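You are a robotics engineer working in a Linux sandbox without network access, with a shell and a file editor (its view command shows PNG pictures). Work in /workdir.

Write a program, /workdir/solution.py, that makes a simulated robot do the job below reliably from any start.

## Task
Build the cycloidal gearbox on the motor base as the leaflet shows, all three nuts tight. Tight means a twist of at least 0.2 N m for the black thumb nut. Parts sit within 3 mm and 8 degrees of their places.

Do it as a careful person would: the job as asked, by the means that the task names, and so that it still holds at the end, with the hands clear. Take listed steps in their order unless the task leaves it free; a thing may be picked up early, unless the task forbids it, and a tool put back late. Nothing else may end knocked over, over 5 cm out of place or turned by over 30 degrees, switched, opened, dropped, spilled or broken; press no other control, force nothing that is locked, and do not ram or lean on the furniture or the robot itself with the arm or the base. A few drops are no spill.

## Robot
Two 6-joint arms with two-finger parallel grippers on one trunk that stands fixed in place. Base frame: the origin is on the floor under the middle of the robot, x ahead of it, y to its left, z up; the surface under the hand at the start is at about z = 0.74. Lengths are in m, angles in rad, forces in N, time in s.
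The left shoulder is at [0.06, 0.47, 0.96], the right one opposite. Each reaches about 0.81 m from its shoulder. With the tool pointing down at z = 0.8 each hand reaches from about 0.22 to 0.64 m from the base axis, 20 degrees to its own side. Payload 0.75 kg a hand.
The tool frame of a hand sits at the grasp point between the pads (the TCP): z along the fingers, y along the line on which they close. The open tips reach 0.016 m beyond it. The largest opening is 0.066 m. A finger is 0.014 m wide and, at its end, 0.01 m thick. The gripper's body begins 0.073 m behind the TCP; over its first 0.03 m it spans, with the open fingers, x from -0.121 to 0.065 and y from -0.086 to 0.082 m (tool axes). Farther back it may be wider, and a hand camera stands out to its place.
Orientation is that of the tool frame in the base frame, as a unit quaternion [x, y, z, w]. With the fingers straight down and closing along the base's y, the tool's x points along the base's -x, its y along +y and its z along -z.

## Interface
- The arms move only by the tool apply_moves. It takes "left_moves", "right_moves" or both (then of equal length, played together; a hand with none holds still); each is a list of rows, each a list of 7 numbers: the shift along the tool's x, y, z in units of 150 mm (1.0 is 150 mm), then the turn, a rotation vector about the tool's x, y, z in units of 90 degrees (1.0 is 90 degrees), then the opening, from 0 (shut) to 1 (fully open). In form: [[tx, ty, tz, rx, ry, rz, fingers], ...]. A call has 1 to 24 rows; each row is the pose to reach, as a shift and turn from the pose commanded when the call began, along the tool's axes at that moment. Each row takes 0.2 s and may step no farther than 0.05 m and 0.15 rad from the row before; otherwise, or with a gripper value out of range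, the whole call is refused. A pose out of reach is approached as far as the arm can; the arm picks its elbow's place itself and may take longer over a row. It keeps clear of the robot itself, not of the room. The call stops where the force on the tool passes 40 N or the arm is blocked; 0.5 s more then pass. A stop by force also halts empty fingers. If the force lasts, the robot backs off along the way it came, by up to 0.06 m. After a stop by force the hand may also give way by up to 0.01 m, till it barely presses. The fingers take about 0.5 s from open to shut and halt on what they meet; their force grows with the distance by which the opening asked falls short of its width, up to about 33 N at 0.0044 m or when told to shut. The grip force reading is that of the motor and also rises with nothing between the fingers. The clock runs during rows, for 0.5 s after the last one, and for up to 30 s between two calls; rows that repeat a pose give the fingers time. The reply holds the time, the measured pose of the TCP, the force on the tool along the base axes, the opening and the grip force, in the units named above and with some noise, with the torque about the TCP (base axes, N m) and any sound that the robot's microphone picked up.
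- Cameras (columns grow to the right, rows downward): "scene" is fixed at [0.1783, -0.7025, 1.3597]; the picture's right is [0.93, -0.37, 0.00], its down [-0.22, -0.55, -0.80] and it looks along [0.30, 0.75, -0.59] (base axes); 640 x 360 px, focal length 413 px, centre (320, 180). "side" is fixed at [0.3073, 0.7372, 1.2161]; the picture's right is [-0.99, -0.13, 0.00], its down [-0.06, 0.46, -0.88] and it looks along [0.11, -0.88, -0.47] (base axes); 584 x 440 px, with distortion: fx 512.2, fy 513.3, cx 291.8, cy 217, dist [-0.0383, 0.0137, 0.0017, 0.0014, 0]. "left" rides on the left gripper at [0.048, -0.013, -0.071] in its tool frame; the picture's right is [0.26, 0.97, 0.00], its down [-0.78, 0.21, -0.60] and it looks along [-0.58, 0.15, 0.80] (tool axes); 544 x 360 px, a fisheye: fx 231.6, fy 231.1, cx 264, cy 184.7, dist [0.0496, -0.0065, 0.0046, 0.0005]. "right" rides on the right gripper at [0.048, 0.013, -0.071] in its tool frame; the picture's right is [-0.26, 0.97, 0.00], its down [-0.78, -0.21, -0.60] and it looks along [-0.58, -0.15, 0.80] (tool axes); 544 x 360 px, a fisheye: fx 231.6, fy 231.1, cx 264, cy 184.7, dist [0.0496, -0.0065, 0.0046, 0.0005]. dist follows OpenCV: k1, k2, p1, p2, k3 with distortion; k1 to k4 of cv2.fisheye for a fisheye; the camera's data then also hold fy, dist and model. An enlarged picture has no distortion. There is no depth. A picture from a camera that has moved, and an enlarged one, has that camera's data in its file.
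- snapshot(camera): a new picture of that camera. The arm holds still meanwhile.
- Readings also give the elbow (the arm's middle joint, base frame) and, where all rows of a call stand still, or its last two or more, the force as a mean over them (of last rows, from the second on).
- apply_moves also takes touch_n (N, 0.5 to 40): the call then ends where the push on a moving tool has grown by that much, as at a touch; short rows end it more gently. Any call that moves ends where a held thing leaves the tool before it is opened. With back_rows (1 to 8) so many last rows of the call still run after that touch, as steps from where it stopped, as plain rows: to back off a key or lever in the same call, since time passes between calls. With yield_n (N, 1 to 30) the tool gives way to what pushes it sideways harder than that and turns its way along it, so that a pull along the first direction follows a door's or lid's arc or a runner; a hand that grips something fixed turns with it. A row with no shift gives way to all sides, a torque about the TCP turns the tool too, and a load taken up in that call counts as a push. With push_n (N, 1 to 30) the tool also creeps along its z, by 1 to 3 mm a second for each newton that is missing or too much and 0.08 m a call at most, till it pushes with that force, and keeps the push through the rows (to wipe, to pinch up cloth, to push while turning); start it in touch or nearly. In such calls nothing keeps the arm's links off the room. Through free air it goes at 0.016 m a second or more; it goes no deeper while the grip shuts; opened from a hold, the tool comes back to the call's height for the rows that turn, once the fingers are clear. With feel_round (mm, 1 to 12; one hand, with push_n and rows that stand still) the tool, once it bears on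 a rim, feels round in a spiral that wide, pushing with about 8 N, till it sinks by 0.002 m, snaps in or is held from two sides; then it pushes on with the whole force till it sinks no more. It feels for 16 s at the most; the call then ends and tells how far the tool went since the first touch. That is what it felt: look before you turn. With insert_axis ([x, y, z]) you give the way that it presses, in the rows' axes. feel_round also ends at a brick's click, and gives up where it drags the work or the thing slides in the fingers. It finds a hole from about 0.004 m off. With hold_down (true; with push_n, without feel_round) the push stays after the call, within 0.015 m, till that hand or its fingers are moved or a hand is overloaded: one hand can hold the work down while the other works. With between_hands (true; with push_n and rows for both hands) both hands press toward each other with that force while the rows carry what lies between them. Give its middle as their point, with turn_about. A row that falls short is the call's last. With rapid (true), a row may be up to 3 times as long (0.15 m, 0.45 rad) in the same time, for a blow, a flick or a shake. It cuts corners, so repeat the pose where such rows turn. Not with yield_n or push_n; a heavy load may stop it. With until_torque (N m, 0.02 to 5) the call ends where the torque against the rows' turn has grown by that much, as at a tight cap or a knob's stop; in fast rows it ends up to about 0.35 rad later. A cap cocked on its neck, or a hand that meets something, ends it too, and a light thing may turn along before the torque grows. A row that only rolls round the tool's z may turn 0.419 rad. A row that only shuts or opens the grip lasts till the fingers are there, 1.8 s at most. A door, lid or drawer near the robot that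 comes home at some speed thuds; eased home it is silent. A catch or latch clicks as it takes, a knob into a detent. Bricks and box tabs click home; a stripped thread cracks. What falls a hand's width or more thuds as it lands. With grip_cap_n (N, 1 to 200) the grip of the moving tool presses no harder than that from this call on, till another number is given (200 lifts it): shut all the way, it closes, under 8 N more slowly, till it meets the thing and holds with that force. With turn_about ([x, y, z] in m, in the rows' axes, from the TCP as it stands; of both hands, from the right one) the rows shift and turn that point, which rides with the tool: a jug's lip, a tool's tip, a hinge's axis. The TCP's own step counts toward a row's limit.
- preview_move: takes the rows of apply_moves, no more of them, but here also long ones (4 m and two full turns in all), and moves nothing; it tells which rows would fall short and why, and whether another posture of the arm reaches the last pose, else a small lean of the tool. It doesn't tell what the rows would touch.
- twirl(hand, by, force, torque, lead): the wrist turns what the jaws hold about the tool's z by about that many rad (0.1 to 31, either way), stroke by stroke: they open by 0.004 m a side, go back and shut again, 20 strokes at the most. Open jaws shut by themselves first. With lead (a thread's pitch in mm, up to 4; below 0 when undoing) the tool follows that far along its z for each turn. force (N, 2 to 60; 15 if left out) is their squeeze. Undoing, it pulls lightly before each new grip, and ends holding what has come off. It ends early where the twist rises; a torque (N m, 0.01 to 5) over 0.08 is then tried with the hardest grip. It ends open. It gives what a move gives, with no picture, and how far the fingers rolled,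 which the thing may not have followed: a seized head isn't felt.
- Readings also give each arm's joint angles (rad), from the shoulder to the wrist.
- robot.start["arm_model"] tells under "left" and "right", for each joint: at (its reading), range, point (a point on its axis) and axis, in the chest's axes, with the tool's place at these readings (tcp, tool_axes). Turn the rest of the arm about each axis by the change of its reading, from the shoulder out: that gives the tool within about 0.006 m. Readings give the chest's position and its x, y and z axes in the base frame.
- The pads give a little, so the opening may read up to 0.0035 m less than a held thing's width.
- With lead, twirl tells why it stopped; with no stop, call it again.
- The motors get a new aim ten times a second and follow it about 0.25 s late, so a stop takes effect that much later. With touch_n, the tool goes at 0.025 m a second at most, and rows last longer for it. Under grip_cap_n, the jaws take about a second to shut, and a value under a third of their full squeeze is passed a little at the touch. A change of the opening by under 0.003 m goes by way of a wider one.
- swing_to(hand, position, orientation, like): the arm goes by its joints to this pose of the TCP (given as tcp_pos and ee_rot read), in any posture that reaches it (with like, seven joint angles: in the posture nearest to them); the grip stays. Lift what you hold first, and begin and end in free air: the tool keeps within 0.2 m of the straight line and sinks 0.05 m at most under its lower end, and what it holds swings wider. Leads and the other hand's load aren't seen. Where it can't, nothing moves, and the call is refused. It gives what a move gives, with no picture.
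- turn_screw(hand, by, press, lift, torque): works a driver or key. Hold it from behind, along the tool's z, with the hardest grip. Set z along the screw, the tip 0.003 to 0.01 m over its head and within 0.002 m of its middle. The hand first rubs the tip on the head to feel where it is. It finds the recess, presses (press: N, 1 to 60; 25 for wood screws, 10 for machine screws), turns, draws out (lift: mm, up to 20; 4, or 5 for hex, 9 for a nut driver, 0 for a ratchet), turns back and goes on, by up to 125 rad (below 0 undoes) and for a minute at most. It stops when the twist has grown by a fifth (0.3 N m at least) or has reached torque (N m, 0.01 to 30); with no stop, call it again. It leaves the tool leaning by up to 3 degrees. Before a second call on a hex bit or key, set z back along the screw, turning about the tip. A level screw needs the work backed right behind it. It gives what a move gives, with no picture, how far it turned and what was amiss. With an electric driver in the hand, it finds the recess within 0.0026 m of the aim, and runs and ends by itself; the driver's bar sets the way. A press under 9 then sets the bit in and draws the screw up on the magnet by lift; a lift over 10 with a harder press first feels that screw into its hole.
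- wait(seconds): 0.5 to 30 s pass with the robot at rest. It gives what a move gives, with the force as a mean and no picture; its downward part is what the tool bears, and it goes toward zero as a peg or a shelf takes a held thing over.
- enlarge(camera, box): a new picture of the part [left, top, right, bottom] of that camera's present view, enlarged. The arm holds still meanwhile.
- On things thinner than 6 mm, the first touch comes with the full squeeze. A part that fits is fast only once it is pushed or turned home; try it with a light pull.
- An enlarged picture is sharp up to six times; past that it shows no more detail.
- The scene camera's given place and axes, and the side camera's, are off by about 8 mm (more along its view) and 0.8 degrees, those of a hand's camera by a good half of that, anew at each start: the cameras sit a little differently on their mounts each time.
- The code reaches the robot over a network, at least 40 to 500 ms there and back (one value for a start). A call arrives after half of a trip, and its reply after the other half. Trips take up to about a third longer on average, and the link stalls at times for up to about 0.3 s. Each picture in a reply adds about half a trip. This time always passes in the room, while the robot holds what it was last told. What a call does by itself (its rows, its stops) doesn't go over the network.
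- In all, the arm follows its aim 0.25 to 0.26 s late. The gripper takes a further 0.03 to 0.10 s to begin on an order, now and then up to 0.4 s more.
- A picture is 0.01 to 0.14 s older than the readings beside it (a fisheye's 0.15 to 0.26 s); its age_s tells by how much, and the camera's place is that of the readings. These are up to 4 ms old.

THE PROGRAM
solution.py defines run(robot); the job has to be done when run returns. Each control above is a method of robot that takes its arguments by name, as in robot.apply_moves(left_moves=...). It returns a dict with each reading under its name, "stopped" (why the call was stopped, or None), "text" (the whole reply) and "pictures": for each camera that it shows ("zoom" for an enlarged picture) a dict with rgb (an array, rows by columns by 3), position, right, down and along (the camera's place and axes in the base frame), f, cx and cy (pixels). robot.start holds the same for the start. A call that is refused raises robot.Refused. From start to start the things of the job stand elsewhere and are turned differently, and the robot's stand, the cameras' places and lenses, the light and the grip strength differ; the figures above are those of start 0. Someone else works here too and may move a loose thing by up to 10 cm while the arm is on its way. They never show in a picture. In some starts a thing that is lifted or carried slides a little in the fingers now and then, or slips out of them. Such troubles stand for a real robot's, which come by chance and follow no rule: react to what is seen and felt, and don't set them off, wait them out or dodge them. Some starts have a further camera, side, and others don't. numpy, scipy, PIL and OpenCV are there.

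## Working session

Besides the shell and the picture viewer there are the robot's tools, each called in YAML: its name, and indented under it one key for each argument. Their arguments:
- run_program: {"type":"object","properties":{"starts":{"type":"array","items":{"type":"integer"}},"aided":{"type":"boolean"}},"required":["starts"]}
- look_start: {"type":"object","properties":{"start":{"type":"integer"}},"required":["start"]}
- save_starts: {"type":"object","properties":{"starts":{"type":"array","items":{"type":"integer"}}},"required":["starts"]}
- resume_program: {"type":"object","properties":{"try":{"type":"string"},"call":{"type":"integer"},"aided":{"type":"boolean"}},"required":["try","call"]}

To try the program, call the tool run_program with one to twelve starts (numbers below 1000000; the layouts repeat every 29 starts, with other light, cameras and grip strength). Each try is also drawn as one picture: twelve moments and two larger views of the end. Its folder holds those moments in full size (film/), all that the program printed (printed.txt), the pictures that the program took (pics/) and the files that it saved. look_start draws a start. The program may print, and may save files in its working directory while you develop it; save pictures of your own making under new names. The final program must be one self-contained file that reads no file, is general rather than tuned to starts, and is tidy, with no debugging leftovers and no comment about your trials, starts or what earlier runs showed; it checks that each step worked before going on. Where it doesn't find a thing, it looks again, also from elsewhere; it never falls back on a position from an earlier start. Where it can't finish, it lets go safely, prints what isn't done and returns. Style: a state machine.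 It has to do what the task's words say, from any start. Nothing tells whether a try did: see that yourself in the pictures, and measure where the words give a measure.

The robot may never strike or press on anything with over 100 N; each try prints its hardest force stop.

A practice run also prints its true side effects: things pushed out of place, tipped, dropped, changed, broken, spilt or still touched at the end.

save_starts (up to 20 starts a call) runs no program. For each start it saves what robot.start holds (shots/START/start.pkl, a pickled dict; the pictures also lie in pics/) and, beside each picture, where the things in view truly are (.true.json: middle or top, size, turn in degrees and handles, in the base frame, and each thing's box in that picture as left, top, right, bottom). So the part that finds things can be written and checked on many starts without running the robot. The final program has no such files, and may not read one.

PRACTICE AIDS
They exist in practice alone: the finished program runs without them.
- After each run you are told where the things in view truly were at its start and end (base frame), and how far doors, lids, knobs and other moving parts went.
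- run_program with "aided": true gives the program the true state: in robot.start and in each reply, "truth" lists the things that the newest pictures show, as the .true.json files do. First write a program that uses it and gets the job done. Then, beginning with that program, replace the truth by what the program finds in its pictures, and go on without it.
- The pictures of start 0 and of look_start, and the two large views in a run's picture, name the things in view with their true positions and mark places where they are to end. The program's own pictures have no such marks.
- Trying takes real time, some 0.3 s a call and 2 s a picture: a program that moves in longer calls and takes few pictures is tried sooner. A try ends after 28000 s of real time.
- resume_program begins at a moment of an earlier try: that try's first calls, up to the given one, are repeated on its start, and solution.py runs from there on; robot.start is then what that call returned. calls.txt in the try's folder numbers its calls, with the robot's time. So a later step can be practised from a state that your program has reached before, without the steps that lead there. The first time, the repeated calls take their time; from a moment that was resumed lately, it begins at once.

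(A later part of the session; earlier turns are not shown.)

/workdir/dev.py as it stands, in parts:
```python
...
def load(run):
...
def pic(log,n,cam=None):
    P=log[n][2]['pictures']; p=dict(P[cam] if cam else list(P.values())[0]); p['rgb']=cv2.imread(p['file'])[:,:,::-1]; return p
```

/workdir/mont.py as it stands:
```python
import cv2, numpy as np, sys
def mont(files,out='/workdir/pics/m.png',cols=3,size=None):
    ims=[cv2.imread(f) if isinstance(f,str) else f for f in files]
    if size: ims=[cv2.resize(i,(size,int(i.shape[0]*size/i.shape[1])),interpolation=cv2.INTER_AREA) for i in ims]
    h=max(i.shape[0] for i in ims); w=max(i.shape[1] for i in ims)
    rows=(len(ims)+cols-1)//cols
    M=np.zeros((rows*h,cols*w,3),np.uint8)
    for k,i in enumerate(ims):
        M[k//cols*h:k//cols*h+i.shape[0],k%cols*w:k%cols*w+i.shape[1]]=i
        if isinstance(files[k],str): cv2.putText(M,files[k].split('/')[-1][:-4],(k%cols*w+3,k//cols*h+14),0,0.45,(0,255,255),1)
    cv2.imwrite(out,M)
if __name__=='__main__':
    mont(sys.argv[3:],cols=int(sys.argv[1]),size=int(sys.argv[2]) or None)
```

run_program:
  starts: [0,1,2,5,13,15]

```text
start 0: the program ran to its end; ended at 86 s after 53 calls; force stops 0; side effects: none; picture: runs/008_start0/film.png
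truly, at the start (base frame, m): brass cam middle [0.54, 0.023, 0.751], turned -177.0 degrees; steel roller middle [0.558, 0.071, 0.758], turned 154.0 degrees; steel roller middle [0.594, -0.047, 0.758], turned -143.0 degrees; steel roller middle [0.372, 0.137, 0.758], turned 85.0 degrees; steel roller middle [0.263, 0.263, 0.758], turned 33.0 degrees; steel roller middle [0.471, 0.227, 0.758], turned -117.0 degrees; steel roller middle [0.456, 0.162, 0.758], turned 78.0 degrees; steel roller middle [0.307, -0.178, 0.758], turned 161.0 degrees; green lobed disc middle [0.571, 0.144, 0.751], turned 97.0 degrees; purple output flange middle [0.585, 0.218, 0.768], turned 169.0 degrees; clear cover middle [0.553, -0.266, 0.75], turned -169.0 degrees; black thumb nut middle [0.274, -0.278, 0.748], turned -58.0 degrees; black thumb nut middle [0.232, -0.179, 0.748], turned 15.0 degrees; black thumb nut middle [0.407, -0.147, 0.748], turned 166.0 degrees; roller holder middle [0.29, 0.17, 0.749], turned -90.0 degrees; motor base middle [0.405, -0.02, 0.795], turned -90.0 degrees
truly, at the end (base frame, m): brass cam middle [0.54, 0.023, 0.751], turned -177.0 degrees; steel roller middle [0.558, 0.071, 0.758], turned 154.0 degrees; steel roller middle [0.594, -0.047, 0.758], turned -143.0 degrees; steel roller middle [0.372, 0.137, 0.758], turned 85.0 degrees; steel roller middle [0.263, 0.263, 0.758], turned 33.0 degrees; steel roller middle [0.471, 0.227, 0.758], turned -117.0 degrees; steel roller middle [0.456, 0.162, 0.758], turned 78.0 degrees; steel roller middle [0.307, -0.178, 0.758], turned 161.0 degrees; green lobed disc middle [0.571, 0.144, 0.751], turned 97.0 degrees; purple output flange middle [0.585, 0.218, 0.768], turned 169.0 degrees; clear cover middle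 [0.553, -0.266, 0.75], turned -169.0 degrees; black thumb nut middle [0.274, -0.278, 0.748], turned -58.0 degrees; black thumb nut middle [0.232, -0.179, 0.748], turned 15.0 degrees; black thumb nut middle [0.407, -0.147, 0.748], turned 166.0 degrees; motor base middle [0.405, -0.02, 0.795], turned -90.0 degrees; dial plate middle [0.385, -0.43, 0.745], turned -90.0 degrees
fingers [-2.9234  3.4819  9.9355 -0.9302 -3.8207 -5.0724] 0.91
left 0 0.60 0.63 [  0.    0.    6.5 -44.6 -53.6   0. ] [ 0.4007 -0.0128  0.802 ] -98.9
left 1 no base 0.37
left 2 no base 0.31
left 3 0.75 0.82 [  -0.7  -14.3    2.8   22.3   11.2 1791.5] [0.0934 0.2467 0.802 ] -45.0
left 4 no base 0.30
left 5 no base 0.29
[    2.7   -12.2  -297.2  -647.9  -575.4  -170.1   377.8  -873.9 -1157.2  1599.1  -911.4    31.8   -87.6 -1133.2     4.      8.    -15.4    -4.3   -95.5   -15.1   -66.3]
fingers [ 4.0892  5.2664 -2.6362  2.2538  1.7924 -3.5846] 0.91
right 0 0.73 0.77 [ 310.3 -253.5    7.1  -31.6  -27.7  849.7] [0.1275 0.1282 0.802 ] -41.4
right 1 no base 0.46
right 2 no base 0.37
right 3 no base 0.33
right 4 no base 0.38
Traceback (most recent call last):
  File "solution.py", line 764, in run
    try: main(r)
         ~~~~^^^
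  File "solution.py", line 776, in main
    q=a.within_reach(Pose(base.p-R@(m.p+m.R[:,2]*0.24),R))
  File "solution.py", line 567, in within_reach
    raise Trouble("the %s arm cannot take a pose" % self.name)
<run_path>.Trouble: the right arm cannot take a pose

calls 53 real 129 s

start 1: the program ran to its end; ended at 32 s after 20 calls; force stops 0; side effects: none; picture: runs/008_start1/film.png
truly, at the start (base frame, m): brass cam middle [0.395, 0.187, 0.751], turned -9.0 degrees; steel roller middle [0.421, 0.047, 0.758], turned -21.0 degrees; steel roller middle [0.349, -0.094, 0.758], turned 104.0 degrees; steel roller middle [0.511, -0.057, 0.758], turned -37.0 degrees; steel roller middle [0.272, -0.18, 0.758], turned 145.0 degrees; steel roller middle [0.5, 0.144, 0.758], turned -124.0 degrees; steel roller middle [0.335, -0.139, 0.758], turned 30.0 degrees; steel roller middle [0.366, 0.145, 0.758], turned 5.0 degrees; green lobed disc middle [0.498, 0.023, 0.751], turned -16.0 degrees; purple output flange middle [0.627, -0.075, 0.768], turned -115.0 degrees; clear cover middle [0.596, -0.332, 0.75], turned 164.0 degrees; black thumb nut middle [0.565, -0.21, 0.748], turned 62.0 degrees; black thumb nut middle [0.461, -0.323, 0.748], turned -64.0 degrees; black thumb nut middle [0.343, -0.329, 0.748], turned 63.0 degrees; roller holder middle [0.34, 0.02, 0.749], turned -90.0 degrees; orange fingertip middle [0.435, 0.22, 0.753], turned -90.0 degrees
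truly, at the end (base frame, m): brass cam middle [0.395, 0.187, 0.751], turned -9.0 degrees; steel roller middle [0.421, 0.047, 0.758], turned -21.0 degrees; steel roller middle [0.349, -0.094, 0.758], turned 104.0 degrees; steel roller middle [0.511, -0.057, 0.758], turned -37.0 degrees; steel roller middle [0.272, -0.18, 0.758], turned 145.0 degrees; steel roller middle [0.5, 0.144, 0.758], turned -124.0 degrees; steel roller middle [0.335, -0.139, 0.758], turned 30.0 degrees; steel roller middle [0.366, 0.145, 0.758], turned 5.0 degrees; green lobed disc middle [0.498, 0.023, 0.751], turned -16.0 degrees; purple output flange middle [0.627, -0.075, 0.768], turned -115.0 degrees; clear cover middle [0.596, -0.332, 0.75], turned 164.0 degrees; black thumb nut middle [0.565, -0.21, 0.748], turned 62.0 degrees; black thumb nut middle [0.461, -0.323, 0.748], turned -64.0 degrees; black thumb nut middle [0.343, -0.329, 0.748], turned 63.0 degrees; gripper finger middle [0.545, 0.219, 0.781], turned -90.0 degrees; orange fingertip middle [0.435, 0.22, 0.753], turned -90.0 degrees
fingers [ 0.4038  0.9306 -3.3232  9.1961  2.4072 -4.095 ] 0.91
left 0 no base 0.28
left 1 no base 0.34
left 2 no base 0.37
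left 3 no base 0.27
Traceback (most recent call last):
  File "solution.py", line 764, in run
    try: main(r)
         ~~~~^^^
  File "solution.py", line 775, in main
    h=a.heading(base.p)+(0.9 if k==4 else -0.3)*a.side; R=leaning(h,0.15 if k==4 else 0.45); m=a.mount()
                ^^^^^^
AttributeError: 'NoneType' object has no attribute 'p'

calls 20 real 48 s

start 2: the program ran to its end; ended at 87 s after 61 calls; force stops 0; side effects: none; picture: runs/008_start2/film.png
truly, at the start (base frame, m): brass cam middle [0.29, -0.073, 0.751], turned 2.0 degrees; steel roller middle [0.563, 0.045, 0.758], turned -54.0 degrees; steel roller middle [0.445, 0.192, 0.758], turned 160.0 degrees; steel roller middle [0.354, -0.099, 0.758], turned -62.0 degrees; steel roller middle [0.442, -0.214, 0.758], turned -56.0 degrees; steel roller middle [0.518, 0.142, 0.758], turned -152.0 degrees; steel roller middle [0.404, 0.184, 0.758], turned -136.0 degrees; steel roller middle [0.455, 0.123, 0.758], turned 133.0 degrees; green lobed disc middle [0.442, 0.277, 0.751], turned -116.0 degrees; purple output flange middle [0.638, 0.107, 0.768], turned -82.0 degrees; clear cover middle [0.574, -0.16, 0.75], turned 18.0 degrees; black thumb nut middle [0.396, -0.162, 0.748], turned 53.0 degrees; black thumb nut middle [0.624, -0.054, 0.748], turned 171.0 degrees; black thumb nut middle [0.293, 0.032, 0.748], turned -11.0 degrees; roller holder middle [0.34, 0.22, 0.749], turned -90.0 degrees; motor base middle [0.455, 0.03, 0.795], turned -90.0 degrees
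truly, at the end (base frame, m): brass cam middle [0.29, -0.073, 0.751], turned 2.0 degrees; steel roller middle [0.563, 0.045, 0.758], turned -54.0 degrees; steel roller middle [0.445, 0.192, 0.758], turned 160.0 degrees; steel roller middle [0.354, -0.099, 0.758], turned -62.0 degrees; steel roller middle [0.442, -0.214, 0.758], turned -56.0 degrees; steel roller middle [0.518, 0.142, 0.758], turned -152.0 degrees; steel roller middle [0.404, 0.184, 0.758], turned -136.0 degrees; steel roller middle [0.455, 0.123, 0.758], turned 133.0 degrees; green lobed disc middle [0.442, 0.277, 0.751], turned -116.0 degrees; purple output flange middle [0.638, 0.107, 0.768], turned -82.0 degrees; clear cover middle [0.574, -0.16, 0.75], turned 18.0 degrees; black thumb nut middle [0.396, -0.162, 0.748], turned 53.0 degrees; black thumb nut middle [0.624, -0.054, 0.748], turned 171.0 degrees; black thumb nut middle [0.293, 0.032, 0.748], turned -11.0 degrees; brass collet middle [0.335, -0.44, 0.766], turned -90.0 degrees; blue lock pin middle [0.331, 0.508, 0.755], turned -90.0 degrees
fingers [-2.769   2.2878  6.9101 -4.6823 -0.4569  1.7194] 0.91
left 0 0.62 0.81 [ 0.   0.  -9.7 12.3 26.7 -0. ] [0.458  0.0263 0.802 ] -1.6
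left 1 0.75 0.81 [ -0.3   2.4   3.8  -9.7 -17.3   2.8] [0.4578 0.0315 0.802 ] -0.2
left 2 0.75 0.75 [-0.4 -2.3  1.2 -1.1  0.1 -0.1] [0.4581 0.0335 0.802 ] 0.3
left 3 0.69 0.81 [-0.3  0.3  1.2  2.5  0.6 -0.4] [0.4589 0.0342 0.802 ] 0.4
left 4 0.74 0.83 [ 0.7 -0.5  0.4 -2.8  0.1 -2.1] [0.4595 0.0343 0.802 ] 0.4
left 5 0.80 0.80 [-0.2  0.7  0.2  2.2  1.1  2.6] [0.4597 0.0343 0.802 ] 0.5
[ -0.   -0.   -0.6  -3.9  -5.1  -0.2   2.5  13.9  28.3 -16.7 -44.9   0.3  -1.   -2.6  -5.6   2.7  -2.1  -7.2   3.9   4.3  -1.9]
fingers [-4.3351  1.1698  2.6115  7.8942  3.4884 -4.1269] 0.91
right 0 no base 0.28
right 1 0.82 0.82 [  8.3  -9.8 -11.9 -36.8 -23.6 -32.7] [0.4573 0.0344 0.802 ] 0.3
right 2 0.80 0.79 [-3.   4.9 -1.8 -2.9  3.   1.3] [0.4541 0.0349 0.802 ] -0.0
right 3 0.79 0.79 [-3.6  1.9 -2.4  2.8 -0.6 -0.4] [0.452  0.0324 0.802 ] -0.0
right 4 0.76 0.83 [ 0.5  0.3  0.7 -2.3  5.3  2.1] [0.4511 0.0315 0.802 ] -0.0
right 5 0.81 0.83 [-0.2 -0.9  0.3 -2.7  0.3 -0.6] [0.4508 0.0311 0.802 ] -0.0
[  0.4   0.4  -2.5   1.7   0.6 -10.9  -9.2   4.1  33.9  14.2 -34.6   0.3   1.3  -1.5   0.8   5.   -2.1  -2.6 -10.4  -3.3   1.8]
calls 61 real 146 s

start 5: the program ran to its end; ended at 85 s after 59 calls; force stops 0; side effects: none; picture: runs/008_start5/film.png
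truly, at the start (base frame, m): brass cam middle [0.372, 0.228, 0.751], turned -116.0 degrees; steel roller middle [0.509, 0.148, 0.758], turned -20.0 degrees; steel roller middle [0.446, 0.073, 0.758], turned -12.0 degrees; steel roller middle [0.321, -0.185, 0.758], turned 49.0 degrees; steel roller middle [0.279, 0.043, 0.758], turned -33.0 degrees; steel roller middle [0.321, -0.146, 0.758], turned -101.0 degrees; steel roller middle [0.267, -0.067, 0.758], turned 82.0 degrees; steel roller middle [0.598, 0.134, 0.758], turned 114.0 degrees; green lobed disc middle [0.443, 0.187, 0.751], turned 30.0 degrees; purple output flange middle [0.576, -0.059, 0.768], turned 2.0 degrees; clear cover middle [0.501, -0.294, 0.75], turned 139.0 degrees; black thumb nut middle [0.38, -0.357, 0.748], turned -122.0 degrees; black thumb nut middle [0.306, -0.004, 0.748], turned 167.0 degrees; black thumb nut middle [0.342, -0.099, 0.748], turned 129.0 degrees; motor base middle [0.455, -0.07, 0.795], turned -90.0 degrees; roller holder middle [0.34, 0.12, 0.749], turned -90.0 degrees
truly, at the end (base frame, m): brass cam middle [0.372, 0.228, 0.751], turned -116.0 degrees; steel roller middle [0.509, 0.148, 0.758], turned -20.0 degrees; steel roller middle [0.446, 0.073, 0.758], turned -12.0 degrees; steel roller middle [0.321, -0.185, 0.758], turned 49.0 degrees; steel roller middle [0.279, 0.043, 0.758], turned -33.0 degrees; steel roller middle [0.321, -0.146, 0.758], turned -101.0 degrees; steel roller middle [0.267, -0.067, 0.758], turned 82.0 degrees; steel roller middle [0.598, 0.134, 0.758], turned 114.0 degrees; green lobed disc middle [0.443, 0.187, 0.751], turned 30.0 degrees; purple output flange middle [0.576, -0.059, 0.768], turned 2.0 degrees; clear cover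 middle [0.501, -0.294, 0.75], turned 139.0 degrees; black thumb nut middle [0.38, -0.357, 0.748], turned -122.0 degrees; black thumb nut middle [0.306, -0.004, 0.748], turned 167.0 degrees; black thumb nut middle [0.342, -0.099, 0.748], turned 129.0 degrees; blue lock pin middle [0.331, 0.452, 0.755], turned -90.0 degrees; blue lock pin middle [0.331, 0.408, 0.755], turned -90.0 degrees
fingers [ 4.4398  1.5029 -5.4441 -9.9969  7.228   4.8536] 0.9
left 0 no base 0.29
left 1 no base 0.37
left 2 no base 0.36
left 3 0.76 0.83 [  0.    0.  -12.6  61.7 -83.2   0. ] [ 0.4402 -0.0776  0.802 ] -1.9
left 4 0.77 0.84 [ 5.2 -1.2 -2.1 13.8  7.7 -1.7] [ 0.4387 -0.0853  0.802 ] -1.5
left 5 0.79 0.83 [ 0.9 -2.5  1.   0.5  0.1 -0.4] [ 0.4369 -0.0854  0.802 ] -1.5
[  0.    0.   -1.3  -1.    2.1   1.1  -0.1   1.7 -91.3  14.9 -35.2  -0.3  -0.4   2.4   1.3  -3.8  -1.1   5.5  10.5  -8.3  -4.4]
fingers [ 5.5862  3.2941 -5.3546 -2.2897 -2.0376  7.2192] 0.9
right 0 0.68 0.83 [ 23.3  26.7  16.4  -3.7 -61.3  38.6] [ 0.4389 -0.0813  0.802 ] -1.6
right 1 0.74 0.79 [ 1.9 15.7  2.1  7.7 18.3  0.2] [ 0.4488 -0.0785  0.802 ] -1.1
right 2 0.72 0.77 [ 0.3  1.1  0.6  0.1  0.5 -0.9] [ 0.4527 -0.0762  0.802 ] -1.0
right 3 0.64 0.76 [-0.2  0.1  0.8 -1.4 -0.2  0.4] [ 0.4546 -0.0749  0.802 ] -0.9
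right 4 0.71 0.81 [ 0.6  0.4  0.   3.8 -0.3  1.6] [ 0.4555 -0.0741  0.802 ] -0.8
right 5 0.74 0.78 [-0.1 -1.7  0.4 -3.4 -1.3 -3.3] [ 0.4558 -0.0735  0.802 ] -0.8
[ -0.3  -0.6  -2.4   6.6   0.7 -28.9   1.    3.7  48.8  25.   -6.   -0.   -1.6  -1.1   0.1  -5.6  -3.8   5.   -1.1   7.2  -8.4]
calls 59 real 145 s

start 13: the program ran to its end; ended at 84 s after 60 calls; force stops 0; side effects: none; picture: runs/008_start13/film.png
truly, at the start (base frame, m): brass cam middle [0.354, -0.185, 0.751], turned -6.0 degrees; steel roller middle [0.418, 0.171, 0.758], turned -44.0 degrees; steel roller middle [0.426, 0.126, 0.758], turned -163.0 degrees; steel roller middle [0.41, 0.025, 0.758], turned -142.0 degrees; steel roller middle [0.285, -0.151, 0.758], turned -93.0 degrees; steel roller middle [0.563, -0.011, 0.758], turned 22.0 degrees; steel roller middle [0.519, -0.004, 0.758], turned -176.0 degrees; steel roller middle [0.55, 0.113, 0.758], turned -30.0 degrees; green lobed disc middle [0.537, 0.052, 0.751], turned -9.0 degrees; purple output flange middle [0.302, -0.08, 0.768], turned 43.0 degrees; clear cover middle [0.443, -0.343, 0.75], turned 6.0 degrees; black thumb nut middle [0.48, -0.227, 0.748], turned -178.0 degrees; black thumb nut middle [0.299, -0.296, 0.748], turned 132.0 degrees; black thumb nut middle [0.568, -0.276, 0.748], turned -61.0 degrees; roller holder middle [0.34, 0.07, 0.749], turned -90.0 degrees; motor base middle [0.455, -0.12, 0.795], turned -90.0 degrees
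truly, at the end (base frame, m): brass cam middle [0.354, -0.185, 0.751], turned -6.0 degrees; steel roller middle [0.418, 0.171, 0.758], turned -44.0 degrees; steel roller middle [0.426, 0.126, 0.758], turned -163.0 degrees; steel roller middle [0.41, 0.025, 0.758], turned -142.0 degrees; steel roller middle [0.285, -0.151, 0.758], turned -93.0 degrees; steel roller middle [0.563, -0.011, 0.758], turned 22.0 degrees; steel roller middle [0.519, -0.004, 0.758], turned -176.0 degrees; steel roller middle [0.55, 0.113, 0.758], turned -30.0 degrees; green lobed disc middle [0.537, 0.052, 0.751], turned -9.0 degrees; purple output flange middle [0.302, -0.08, 0.768], turned 43.0 degrees; clear cover middle [0.443, -0.343, 0.75], turned 6.0 degrees; black thumb nut middle [0.48, -0.227, 0.748], turned -178.0 degrees; black thumb nut middle [0.299, -0.296, 0.748], turned 132.0 degrees; black thumb nut middle [0.568, -0.276, 0.748], turned -61.0 degrees; blue lock pin middle [0.331, 0.402, 0.755], turned -90.0 degrees; blue lock pin middle [0.331, 0.358, 0.755], turned -90.0 degrees
fingers [  4.1864  -1.5976 -10.3035  -1.7554  -4.2145  -1.751 ] 0.91
left 0 0.76 0.75 [  0.    0.   19.    8.1 -54.   -0. ] [ 0.4492 -0.1234  0.802 ] 0.1
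left 1 no base 0.35
left 2 no base 0.33
left 3 0.72 0.79 [-1.6 -5.6  2.1 -4.1  7.5 -1.4] [ 0.4474 -0.1281  0.802 ] -0.8
left 4 0.69 0.81 [ 0.9 -0.  -0.5  1.6  0.4 -1. ] [ 0.4466 -0.1294  0.802 ] -0.8
left 5 0.79 0.81 [ 0.4 -0.9  0.7 -1.8 -1.3  0.7] [ 0.4461 -0.1297  0.802 ] -0.9
[  0.    0.    1.2   1.1   0.8   0.5   9.8  -2.8 -46.5   8.   10.2  -0.3  -1.    1.2   7.9  -4.4   1.8   9.8   3.1   6.3   2.3]
fingers [-1.2218 -0.4396 -0.9408  1.3094 -3.2431  1.2986] 0.9
right 0 0.66 0.82 [ 18.6  -2.    4.6 -62.9   0.5  71.2] [ 0.4485 -0.1272  0.802 ] -1.0
right 1 0.71 0.77 [ 0.3 13.7  2.4 10.5 20.5  4.2] [ 0.4574 -0.1255  0.802 ] -0.6
right 2 0.73 0.79 [ 0.4  0.3  0.3 -1.5 -0.7  0.5] [ 0.4615 -0.1242  0.802 ] -0.4
right 3 0.79 0.78 [ 0.4  1.   1.4 -3.5 -2.4 -1.3] [ 0.4637 -0.123   0.802 ] -0.3
right 4 0.73 0.81 [ 0.1  0.2 -0.4  2.4  1.9  1.6] [ 0.4648 -0.1224  0.802 ] -0.3
right 5 0.75 0.80 [-0.2 -0.2 -0.3 -2.3 -1.5 -1.3] [ 0.4653 -0.1219  0.802 ] -0.3
[ -0.5  -0.5  -1.9   1.8   2.8  -6.4   1.7  -1.9   3.9 -38.   70.5  -0.   -0.6  -2.3  -4.7   1.    0.2   0.5  -2.5   7.4  -1.8]
calls 60 real 141 s

start 15: the program ran to its end; ended at 84 s after 60 calls; force stops 0; side effects: none; picture: runs/008_start15/film.png
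truly, at the start (base frame, m): brass cam middle [0.408, -0.019, 0.751], turned 173.0 degrees; steel roller middle [0.404, 0.083, 0.758], turned -31.0 degrees; steel roller middle [0.499, 0.427, 0.758], turned 54.0 degrees; steel roller middle [0.48, 0.371, 0.758], turned -51.0 degrees; steel roller middle [0.349, -0.039, 0.758], turned 23.0 degrees; steel roller middle [0.607, 0.075, 0.758], turned 36.0 degrees; steel roller middle [0.335, 0.073, 0.758], turned 101.0 degrees; steel roller middle [0.381, 0.133, 0.758], turned -150.0 degrees; green lobed disc middle [0.672, 0.081, 0.751], turned -29.0 degrees; purple output flange middle [0.501, 0.233, 0.768], turned -47.0 degrees; clear cover middle [0.594, -0.084, 0.75], turned -149.0 degrees; black thumb nut middle [0.675, -0.217, 0.748], turned -137.0 degrees; black thumb nut middle [0.444, -0.085, 0.748], turned -11.0 degrees; black thumb nut middle [0.381, 0.037, 0.748], turned -109.0 degrees; roller holder middle [0.39, 0.27, 0.749], turned -90.0 degrees; motor base middle [0.505, 0.08, 0.795], turned -90.0 degrees
truly, at the end (base frame, m): brass cam middle [0.408, -0.019, 0.751], turned 173.0 degrees; steel roller middle [0.404, 0.083, 0.758], turned -31.0 degrees; steel roller middle [0.499, 0.427, 0.758], turned 54.0 degrees; steel roller middle [0.48, 0.371, 0.758], turned -51.0 degrees; steel roller middle [0.349, -0.039, 0.758], turned 23.0 degrees; steel roller middle [0.607, 0.075, 0.758], turned 36.0 degrees; steel roller middle [0.335, 0.073, 0.758], turned 101.0 degrees; steel roller middle [0.381, 0.133, 0.758], turned -150.0 degrees; green lobed disc middle [0.672, 0.081, 0.751], turned -29.0 degrees; purple output flange middle [0.501, 0.233, 0.768], turned -47.0 degrees; clear cover middle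 [0.594, -0.084, 0.75], turned -149.0 degrees; black thumb nut middle [0.675, -0.217, 0.748], turned -137.0 degrees; black thumb nut middle [0.444, -0.085, 0.748], turned -11.0 degrees; black thumb nut middle [0.381, 0.037, 0.748], turned -109.0 degrees; brass collet middle [0.385, -0.39, 0.766], turned -90.0 degrees; blue lock pin middle [0.38, 0.558, 0.755], turned -90.0 degrees
fingers [ 1.8386 -3.746  -1.7703 -4.02    1.3738 10.8919] 0.91
left 0 0.69 0.81 [  0.    0.   10.  -11.7 -29.9   0. ] [0.4977 0.0777 0.802 ] 0.2
left 1 0.73 0.82 [ 1.3 -3.6  2.4 -5.1  5.7 -2.6] [0.4991 0.0764 0.802 ] -0.3
left 2 0.78 0.80 [-0.3 -0.7 -0.4  0.6  2.   1.7] [0.4986 0.0766 0.802 ] -0.2
left 3 0.71 0.78 [-0.3 -0.2  0.9  1.6 -2.2  1.5] [0.4985 0.0767 0.802 ] -0.2
left 4 0.77 0.83 [-0.  -0.  -0.  -2.3  1.6 -1. ] [0.4985 0.0767 0.802 ] -0.2
left 5 0.78 0.81 [-0.5  0.2  0.3  2.6  0.6  1.8] [0.4985 0.0766 0.802 ] -0.2
[ -0.    0.   -0.8  -2.3   1.5   0.   -2.6   9.8 -17.5  19.4  21.4   0.2  -1.    0.9  -4.   -1.7   3.6   1.5   3.7   1.7 -10.2]
fingers [-0.4702  1.6125 -0.1219 -0.8101 -1.3073 -2.0049] 0.91
right 0 no base 0.38
right 1 0.81 0.81 [ 13.3   2.3  -0.9  -9.3 -14.9  -7.2] [0.4999 0.0774 0.802 ] -0.1
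right 2 0.82 0.77 [ 2.9 -0.2  2.   1.7 -5.5 -0. ] [0.5013 0.079  0.802 ] -0.1
right 3 no base 0.41
right 4 0.79 0.83 [ 1.  -1.5 -0.2 -2.1 -1.1 -1. ] [0.5014 0.0798 0.802 ] -0.2
right 5 0.82 0.82 [-0.6 -0.4  0.8 -1.1  0.8  0. ] [0.5016 0.0801 0.802 ] -0.2
[ -0.2  -0.3  -1.2   2.4  -3.   -6.5   0.9  11.1  17.1  13.1 -17.1  -0.   -0.7   2.8  -1.4   0.4  -1.1  -0.2   2.4   4.9   2.9]
calls 60 real 143 s
```

```bash
ls /workdir/runs
```

```text
001_start0
003_start3
004_start0
005_start0
006_start0
007_start0
008_start0
008_start1
008_start13
008_start15
008_start2
008_start5
```

```bash
cd /workdir; python3 -c "
from dev import *
log,notes=load('runs/008_start5')
mont([pic(log,n['n'])['rgb'][:,:,::-1].copy() for n in notes if n['tag']=='wide'],'pics/a.png',3)
T=[n for n in notes if n['tag']=='tile']
for n in T[:2]: print({k:v for k,v in pic(log,n['n']).items() if k!='rgb'})
print([(l[0],round(b[3]-l0[3],1)) for l0,l,b in zip(log,log[1:],log[1:])][:24])
mont([pic(log,n['n'])['rgb'][:,:,::-1].copy() for n in T[:6]],'pics/b.png',3)
"
```

```text
{'position': array([0.2239, 0.0647, 1.0675]), 'right': array([-0.2407,  0.9686, -0.0631]), 'down': array([0.5702, 0.1938, 0.7983]), 'along': array([ 0.7855,  0.1561, -0.5989]), 'f': 363.9, 'cx': 508.9, 'cy': 487.4, 'age_s': 0.173, 'file': 'runs/008_start5/pics/007_zoom.png'}
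{'position': array([0.2239, 0.0647, 1.0676]), 'right': array([-0.2406,  0.9686, -0.0633]), 'down': array([0.5701, 0.1939, 0.7983]), 'along': array([ 0.7855,  0.156 , -0.5989]), 'f': 357.1, 'cx': 26.4, 'cy': 486.7, 'age_s': 0.184, 'file': 'runs/008_start5/pics/008_zoom.png'}
[('swing_to', 1.6), ('swing_to', 1.3), ('apply_moves', 2.6), ('enlarge', 2.3), ('snapshot', 4.4), ('enlarge', 1.6), ('enlarge', 1.4), ('apply_moves', 4.3), ('apply_moves', 1.5), ('snapshot', 1.9), ('enlarge', 1.9), ('enlarge', 1.5), ('apply_moves', 3.7), ('snapshot', 2.0), ('enlarge', 1.7), ('enlarge', 1.6), ('apply_moves', 4.3), ('snapshot', 2.2), ('enlarge', 1.7), ('enlarge', 1.8), ('enlarge', 3.3), ('apply_moves', 3.9), ('apply_moves', 1.7), ('snapshot', 1.6)]
```

View /workdir/pics/a.png

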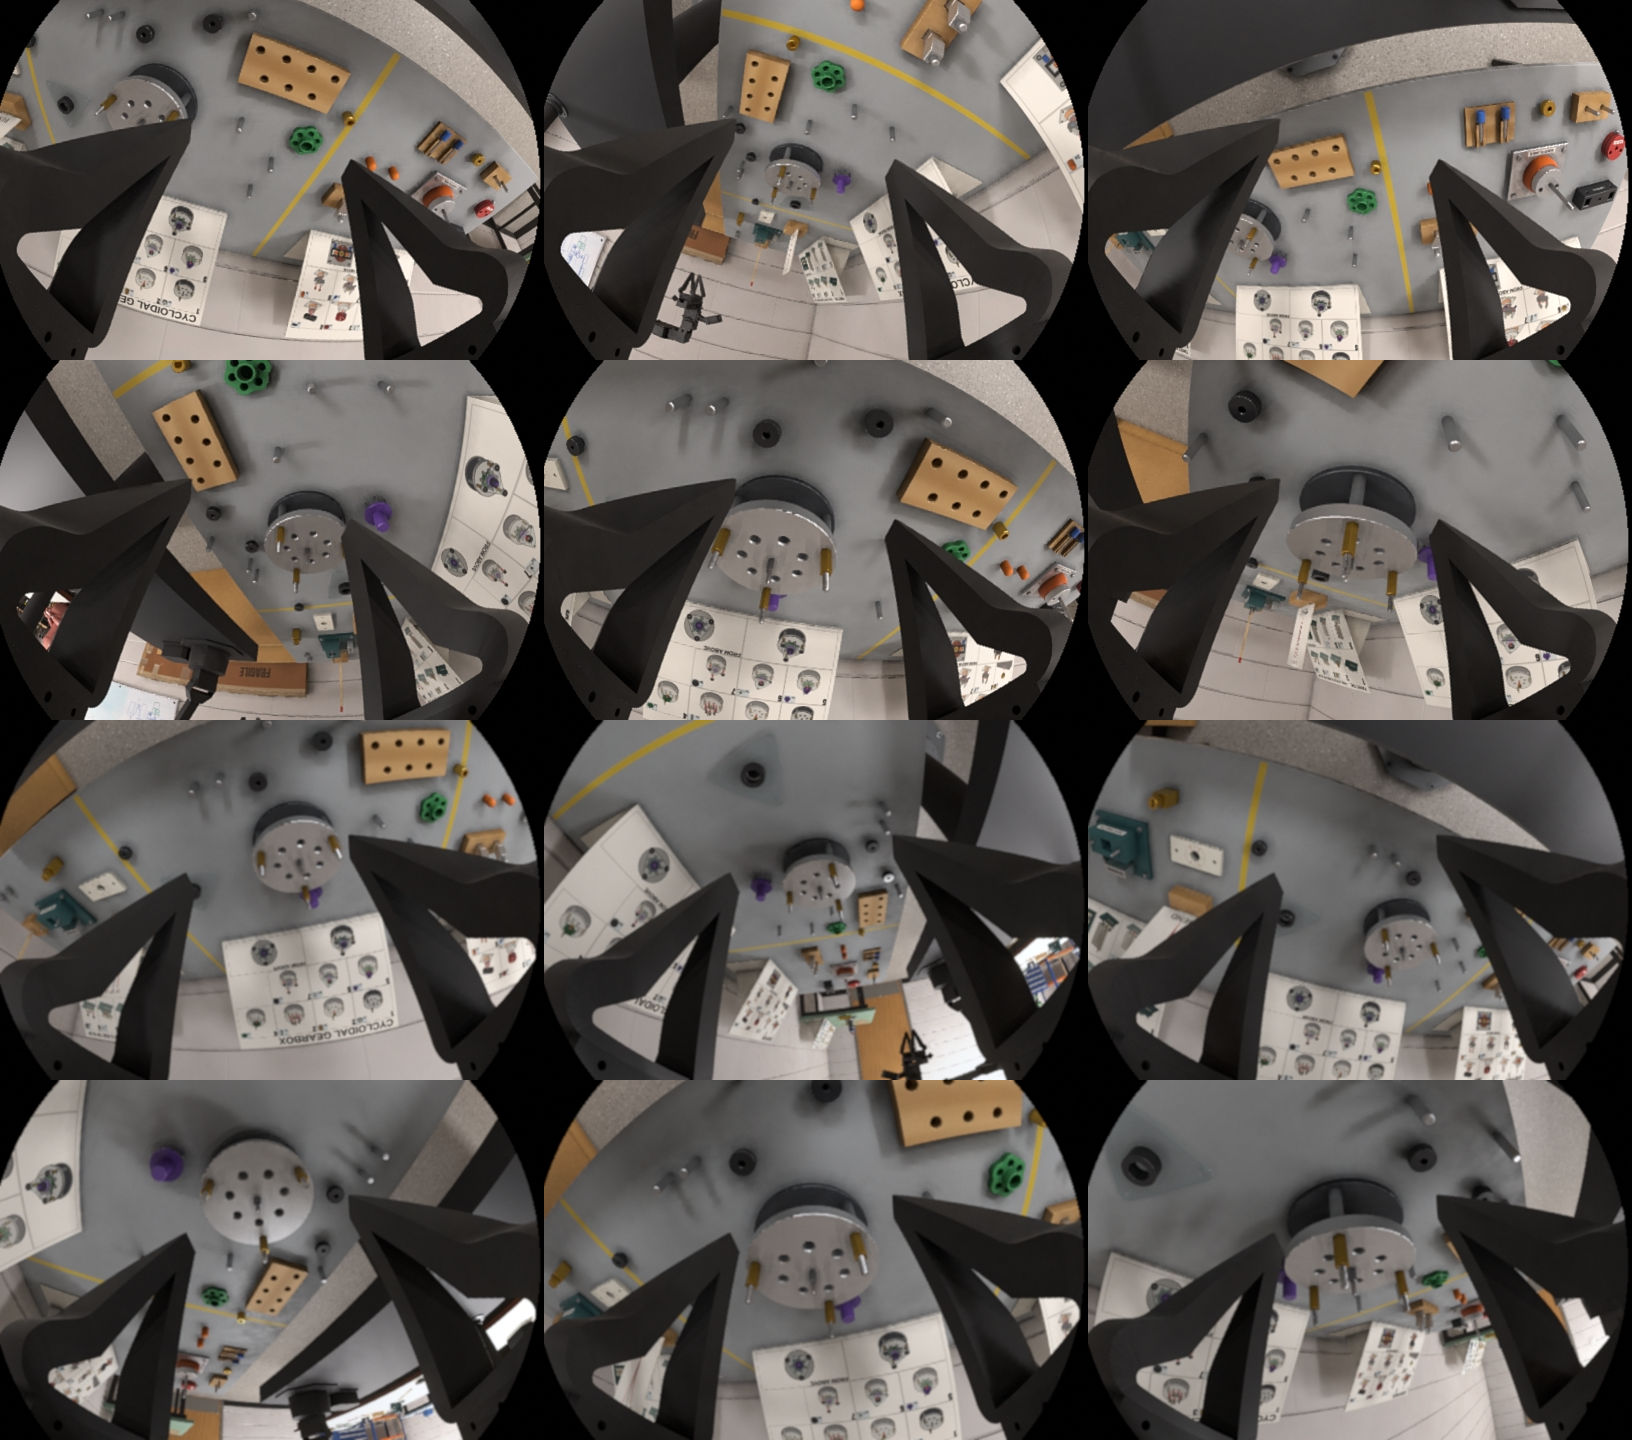

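View /workdir/pics/b.png

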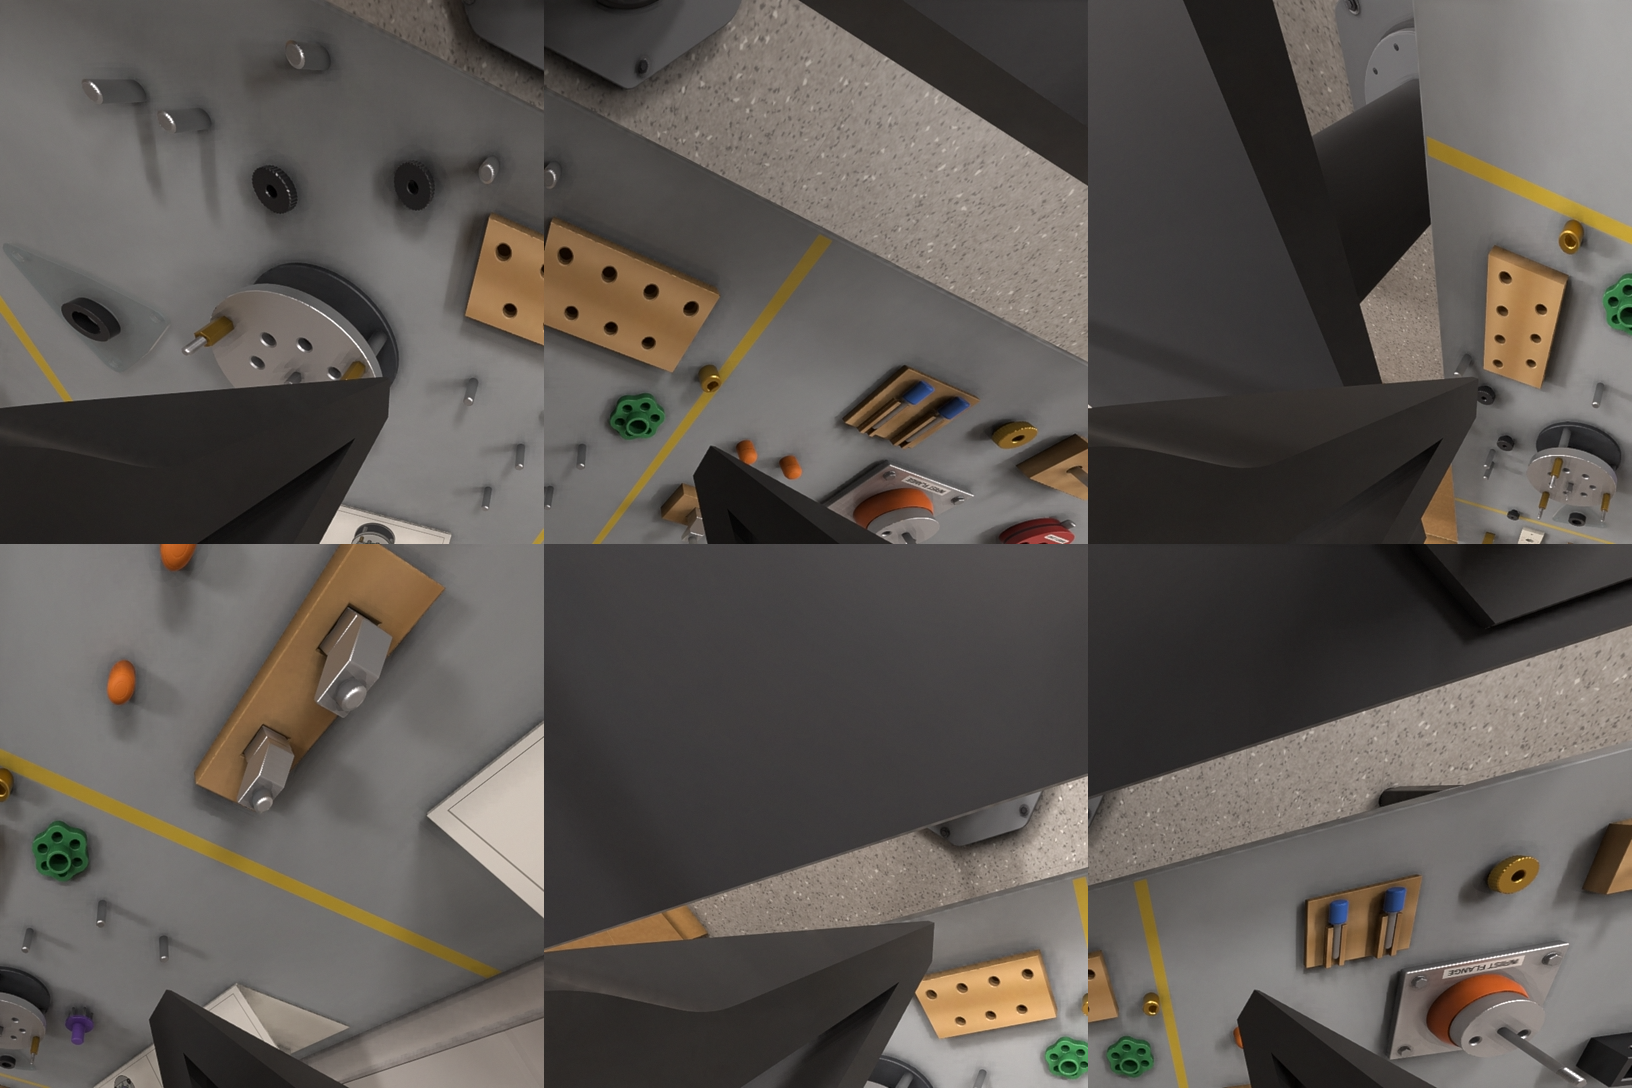

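```bash
cd /workdir && ls && wc -l src/*.py && cat build.sh devlog.py dev.py
```

```text
D5.pkl
__pycache__
b1.py
build.sh
cal0.pkl
dev.py
devlog.py
fit0.py
g1.py
g2.py
g3.py
g4.py
g5.py
g6.py
g7.py
kin.py
lay.py
mont.py
old
pics
ps5.pkl
runs
shots
solution.py
src
start0
t2.py
t3.py
vis0.py
x1.py
xlib2.py
  144 src/a_core.py
  242 src/b_vision.py
  102 src/c_shapes.py
  207 src/d_arm.py
   44 src/e_find.py
  739 total
#!/bin/bash
cd /workdir; cat src/[a-e]_*.py devlog.py $1 > solution.py; python3 -m py_compile solution.py

# ---- development only
import pickle as _pickle, time as _time, traceback as _tb
np.set_printoptions(suppress=True,precision=4,linewidth=200)
class Logged:
    def __init__(s,robot):
        s.r=robot; s.start=robot.start; s.Refused=robot.Refused; s.log=[('start',{},s.strip(robot.start),0)]; s.notes=[]; s.t0=_time.time()
    def strip(s,r):
        r=dict(r)
        if r.get('pictures'): r['pictures']={k:{a:b for a,b in p.items() if a!='rgb'} for k,p in r['pictures'].items()}
        return r
    def __getattr__(s,name):
        def f(**k):
            try: r=getattr(s.r,name)(**k)
            except s.Refused as e:
                s.log.append((name,k,{'refused':str(e)},_time.time()-s.t0)); raise
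            s.log.append((name,k,s.strip(r),_time.time()-s.t0)); return r
        return f
    def n(s): return len(s.log)-1
    def keep(s,**k): s.notes.append(dict(n=s.n(),**k))
    def save(s): _pickle.dump((s.log,s.notes),open('log.pkl','wb'))
def run(robot):
    global LOGGED
    LOGGED=r=Logged(robot)
    try: main(r)
    except Exception: print(_tb.format_exc()[-1500:])
    finally: r.save(); print('calls',r.n(),'real %.0f s'%(_time.time()-r.t0))
import pickle,glob,os,sys,time
for f in sorted(glob.glob('/workdir/src/[a-e]_*.py')): exec(compile(open(f).read(),f,'exec'))
from mont import mont
np.set_printoptions(suppress=True,precision=4,linewidth=200)
def draw(view,items,k=1,g=0.7,solids=()):
    im=(255*(view.rgb[:,:,::-1]/255.)**g).astype(np.uint8); im=cv2.resize(im,None,fx=k,fy=k,interpolation=cv2.INTER_CUBIC)
    for n,(shape,pose) in enumerate(items):
        for u in outline_in(view,shape,pose,solids)[1]: cv2.circle(im,tuple(np.round(((u+.5)*k-.5)*16).astype(int).tolist()),14,[(0,0,255),(0,255,255),(255,255,0),(255,0,255)][n%4],-1,cv2.LINE_AA,4)
    return im
def crop(im,view,p,r,k=1,size=500):
    u=(view.project(p)+.5)*k; R=r*view.scale(p)*k
    return cv2.warpAffine(im,np.array([[size/2/R,0,size/2-u[0]*size/2/R],[0,size/2/R,size/2-u[1]*size/2/R]]),(size,size),flags=cv2.INTER_LINEAR)
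def load(run):
    d=glob.glob(f'/workdir/runs/{run:03d}_*')[0] if isinstance(run,int) else run
    log,notes=pickle.load(open(d+'/log.pkl','rb')); fs=sorted(glob.glob(d+'/pics/*.png'),key=lambda f:int(os.path.basename(f).split('_')[0])); 
    first=[f for f in fs if os.path.basename(f).startswith('000_')]; rest=[f for f in fs if f not in first]; i=0
    for n,(name,k,r,t) in enumerate(log):
        for cam,p in (r.get('pictures') or {}).items():
            if n==0: p['file']=d+f'/pics/000_{cam}.png'
            else: p['file']=rest[i]; i+=1
    return log,notes
def pic(log,n,cam=None):
    P=log[n][2]['pictures']; p=dict(P[cam] if cam else list(P.values())[0]); p['rgb']=cv2.imread(p['file'])[:,:,::-1]; return p
```

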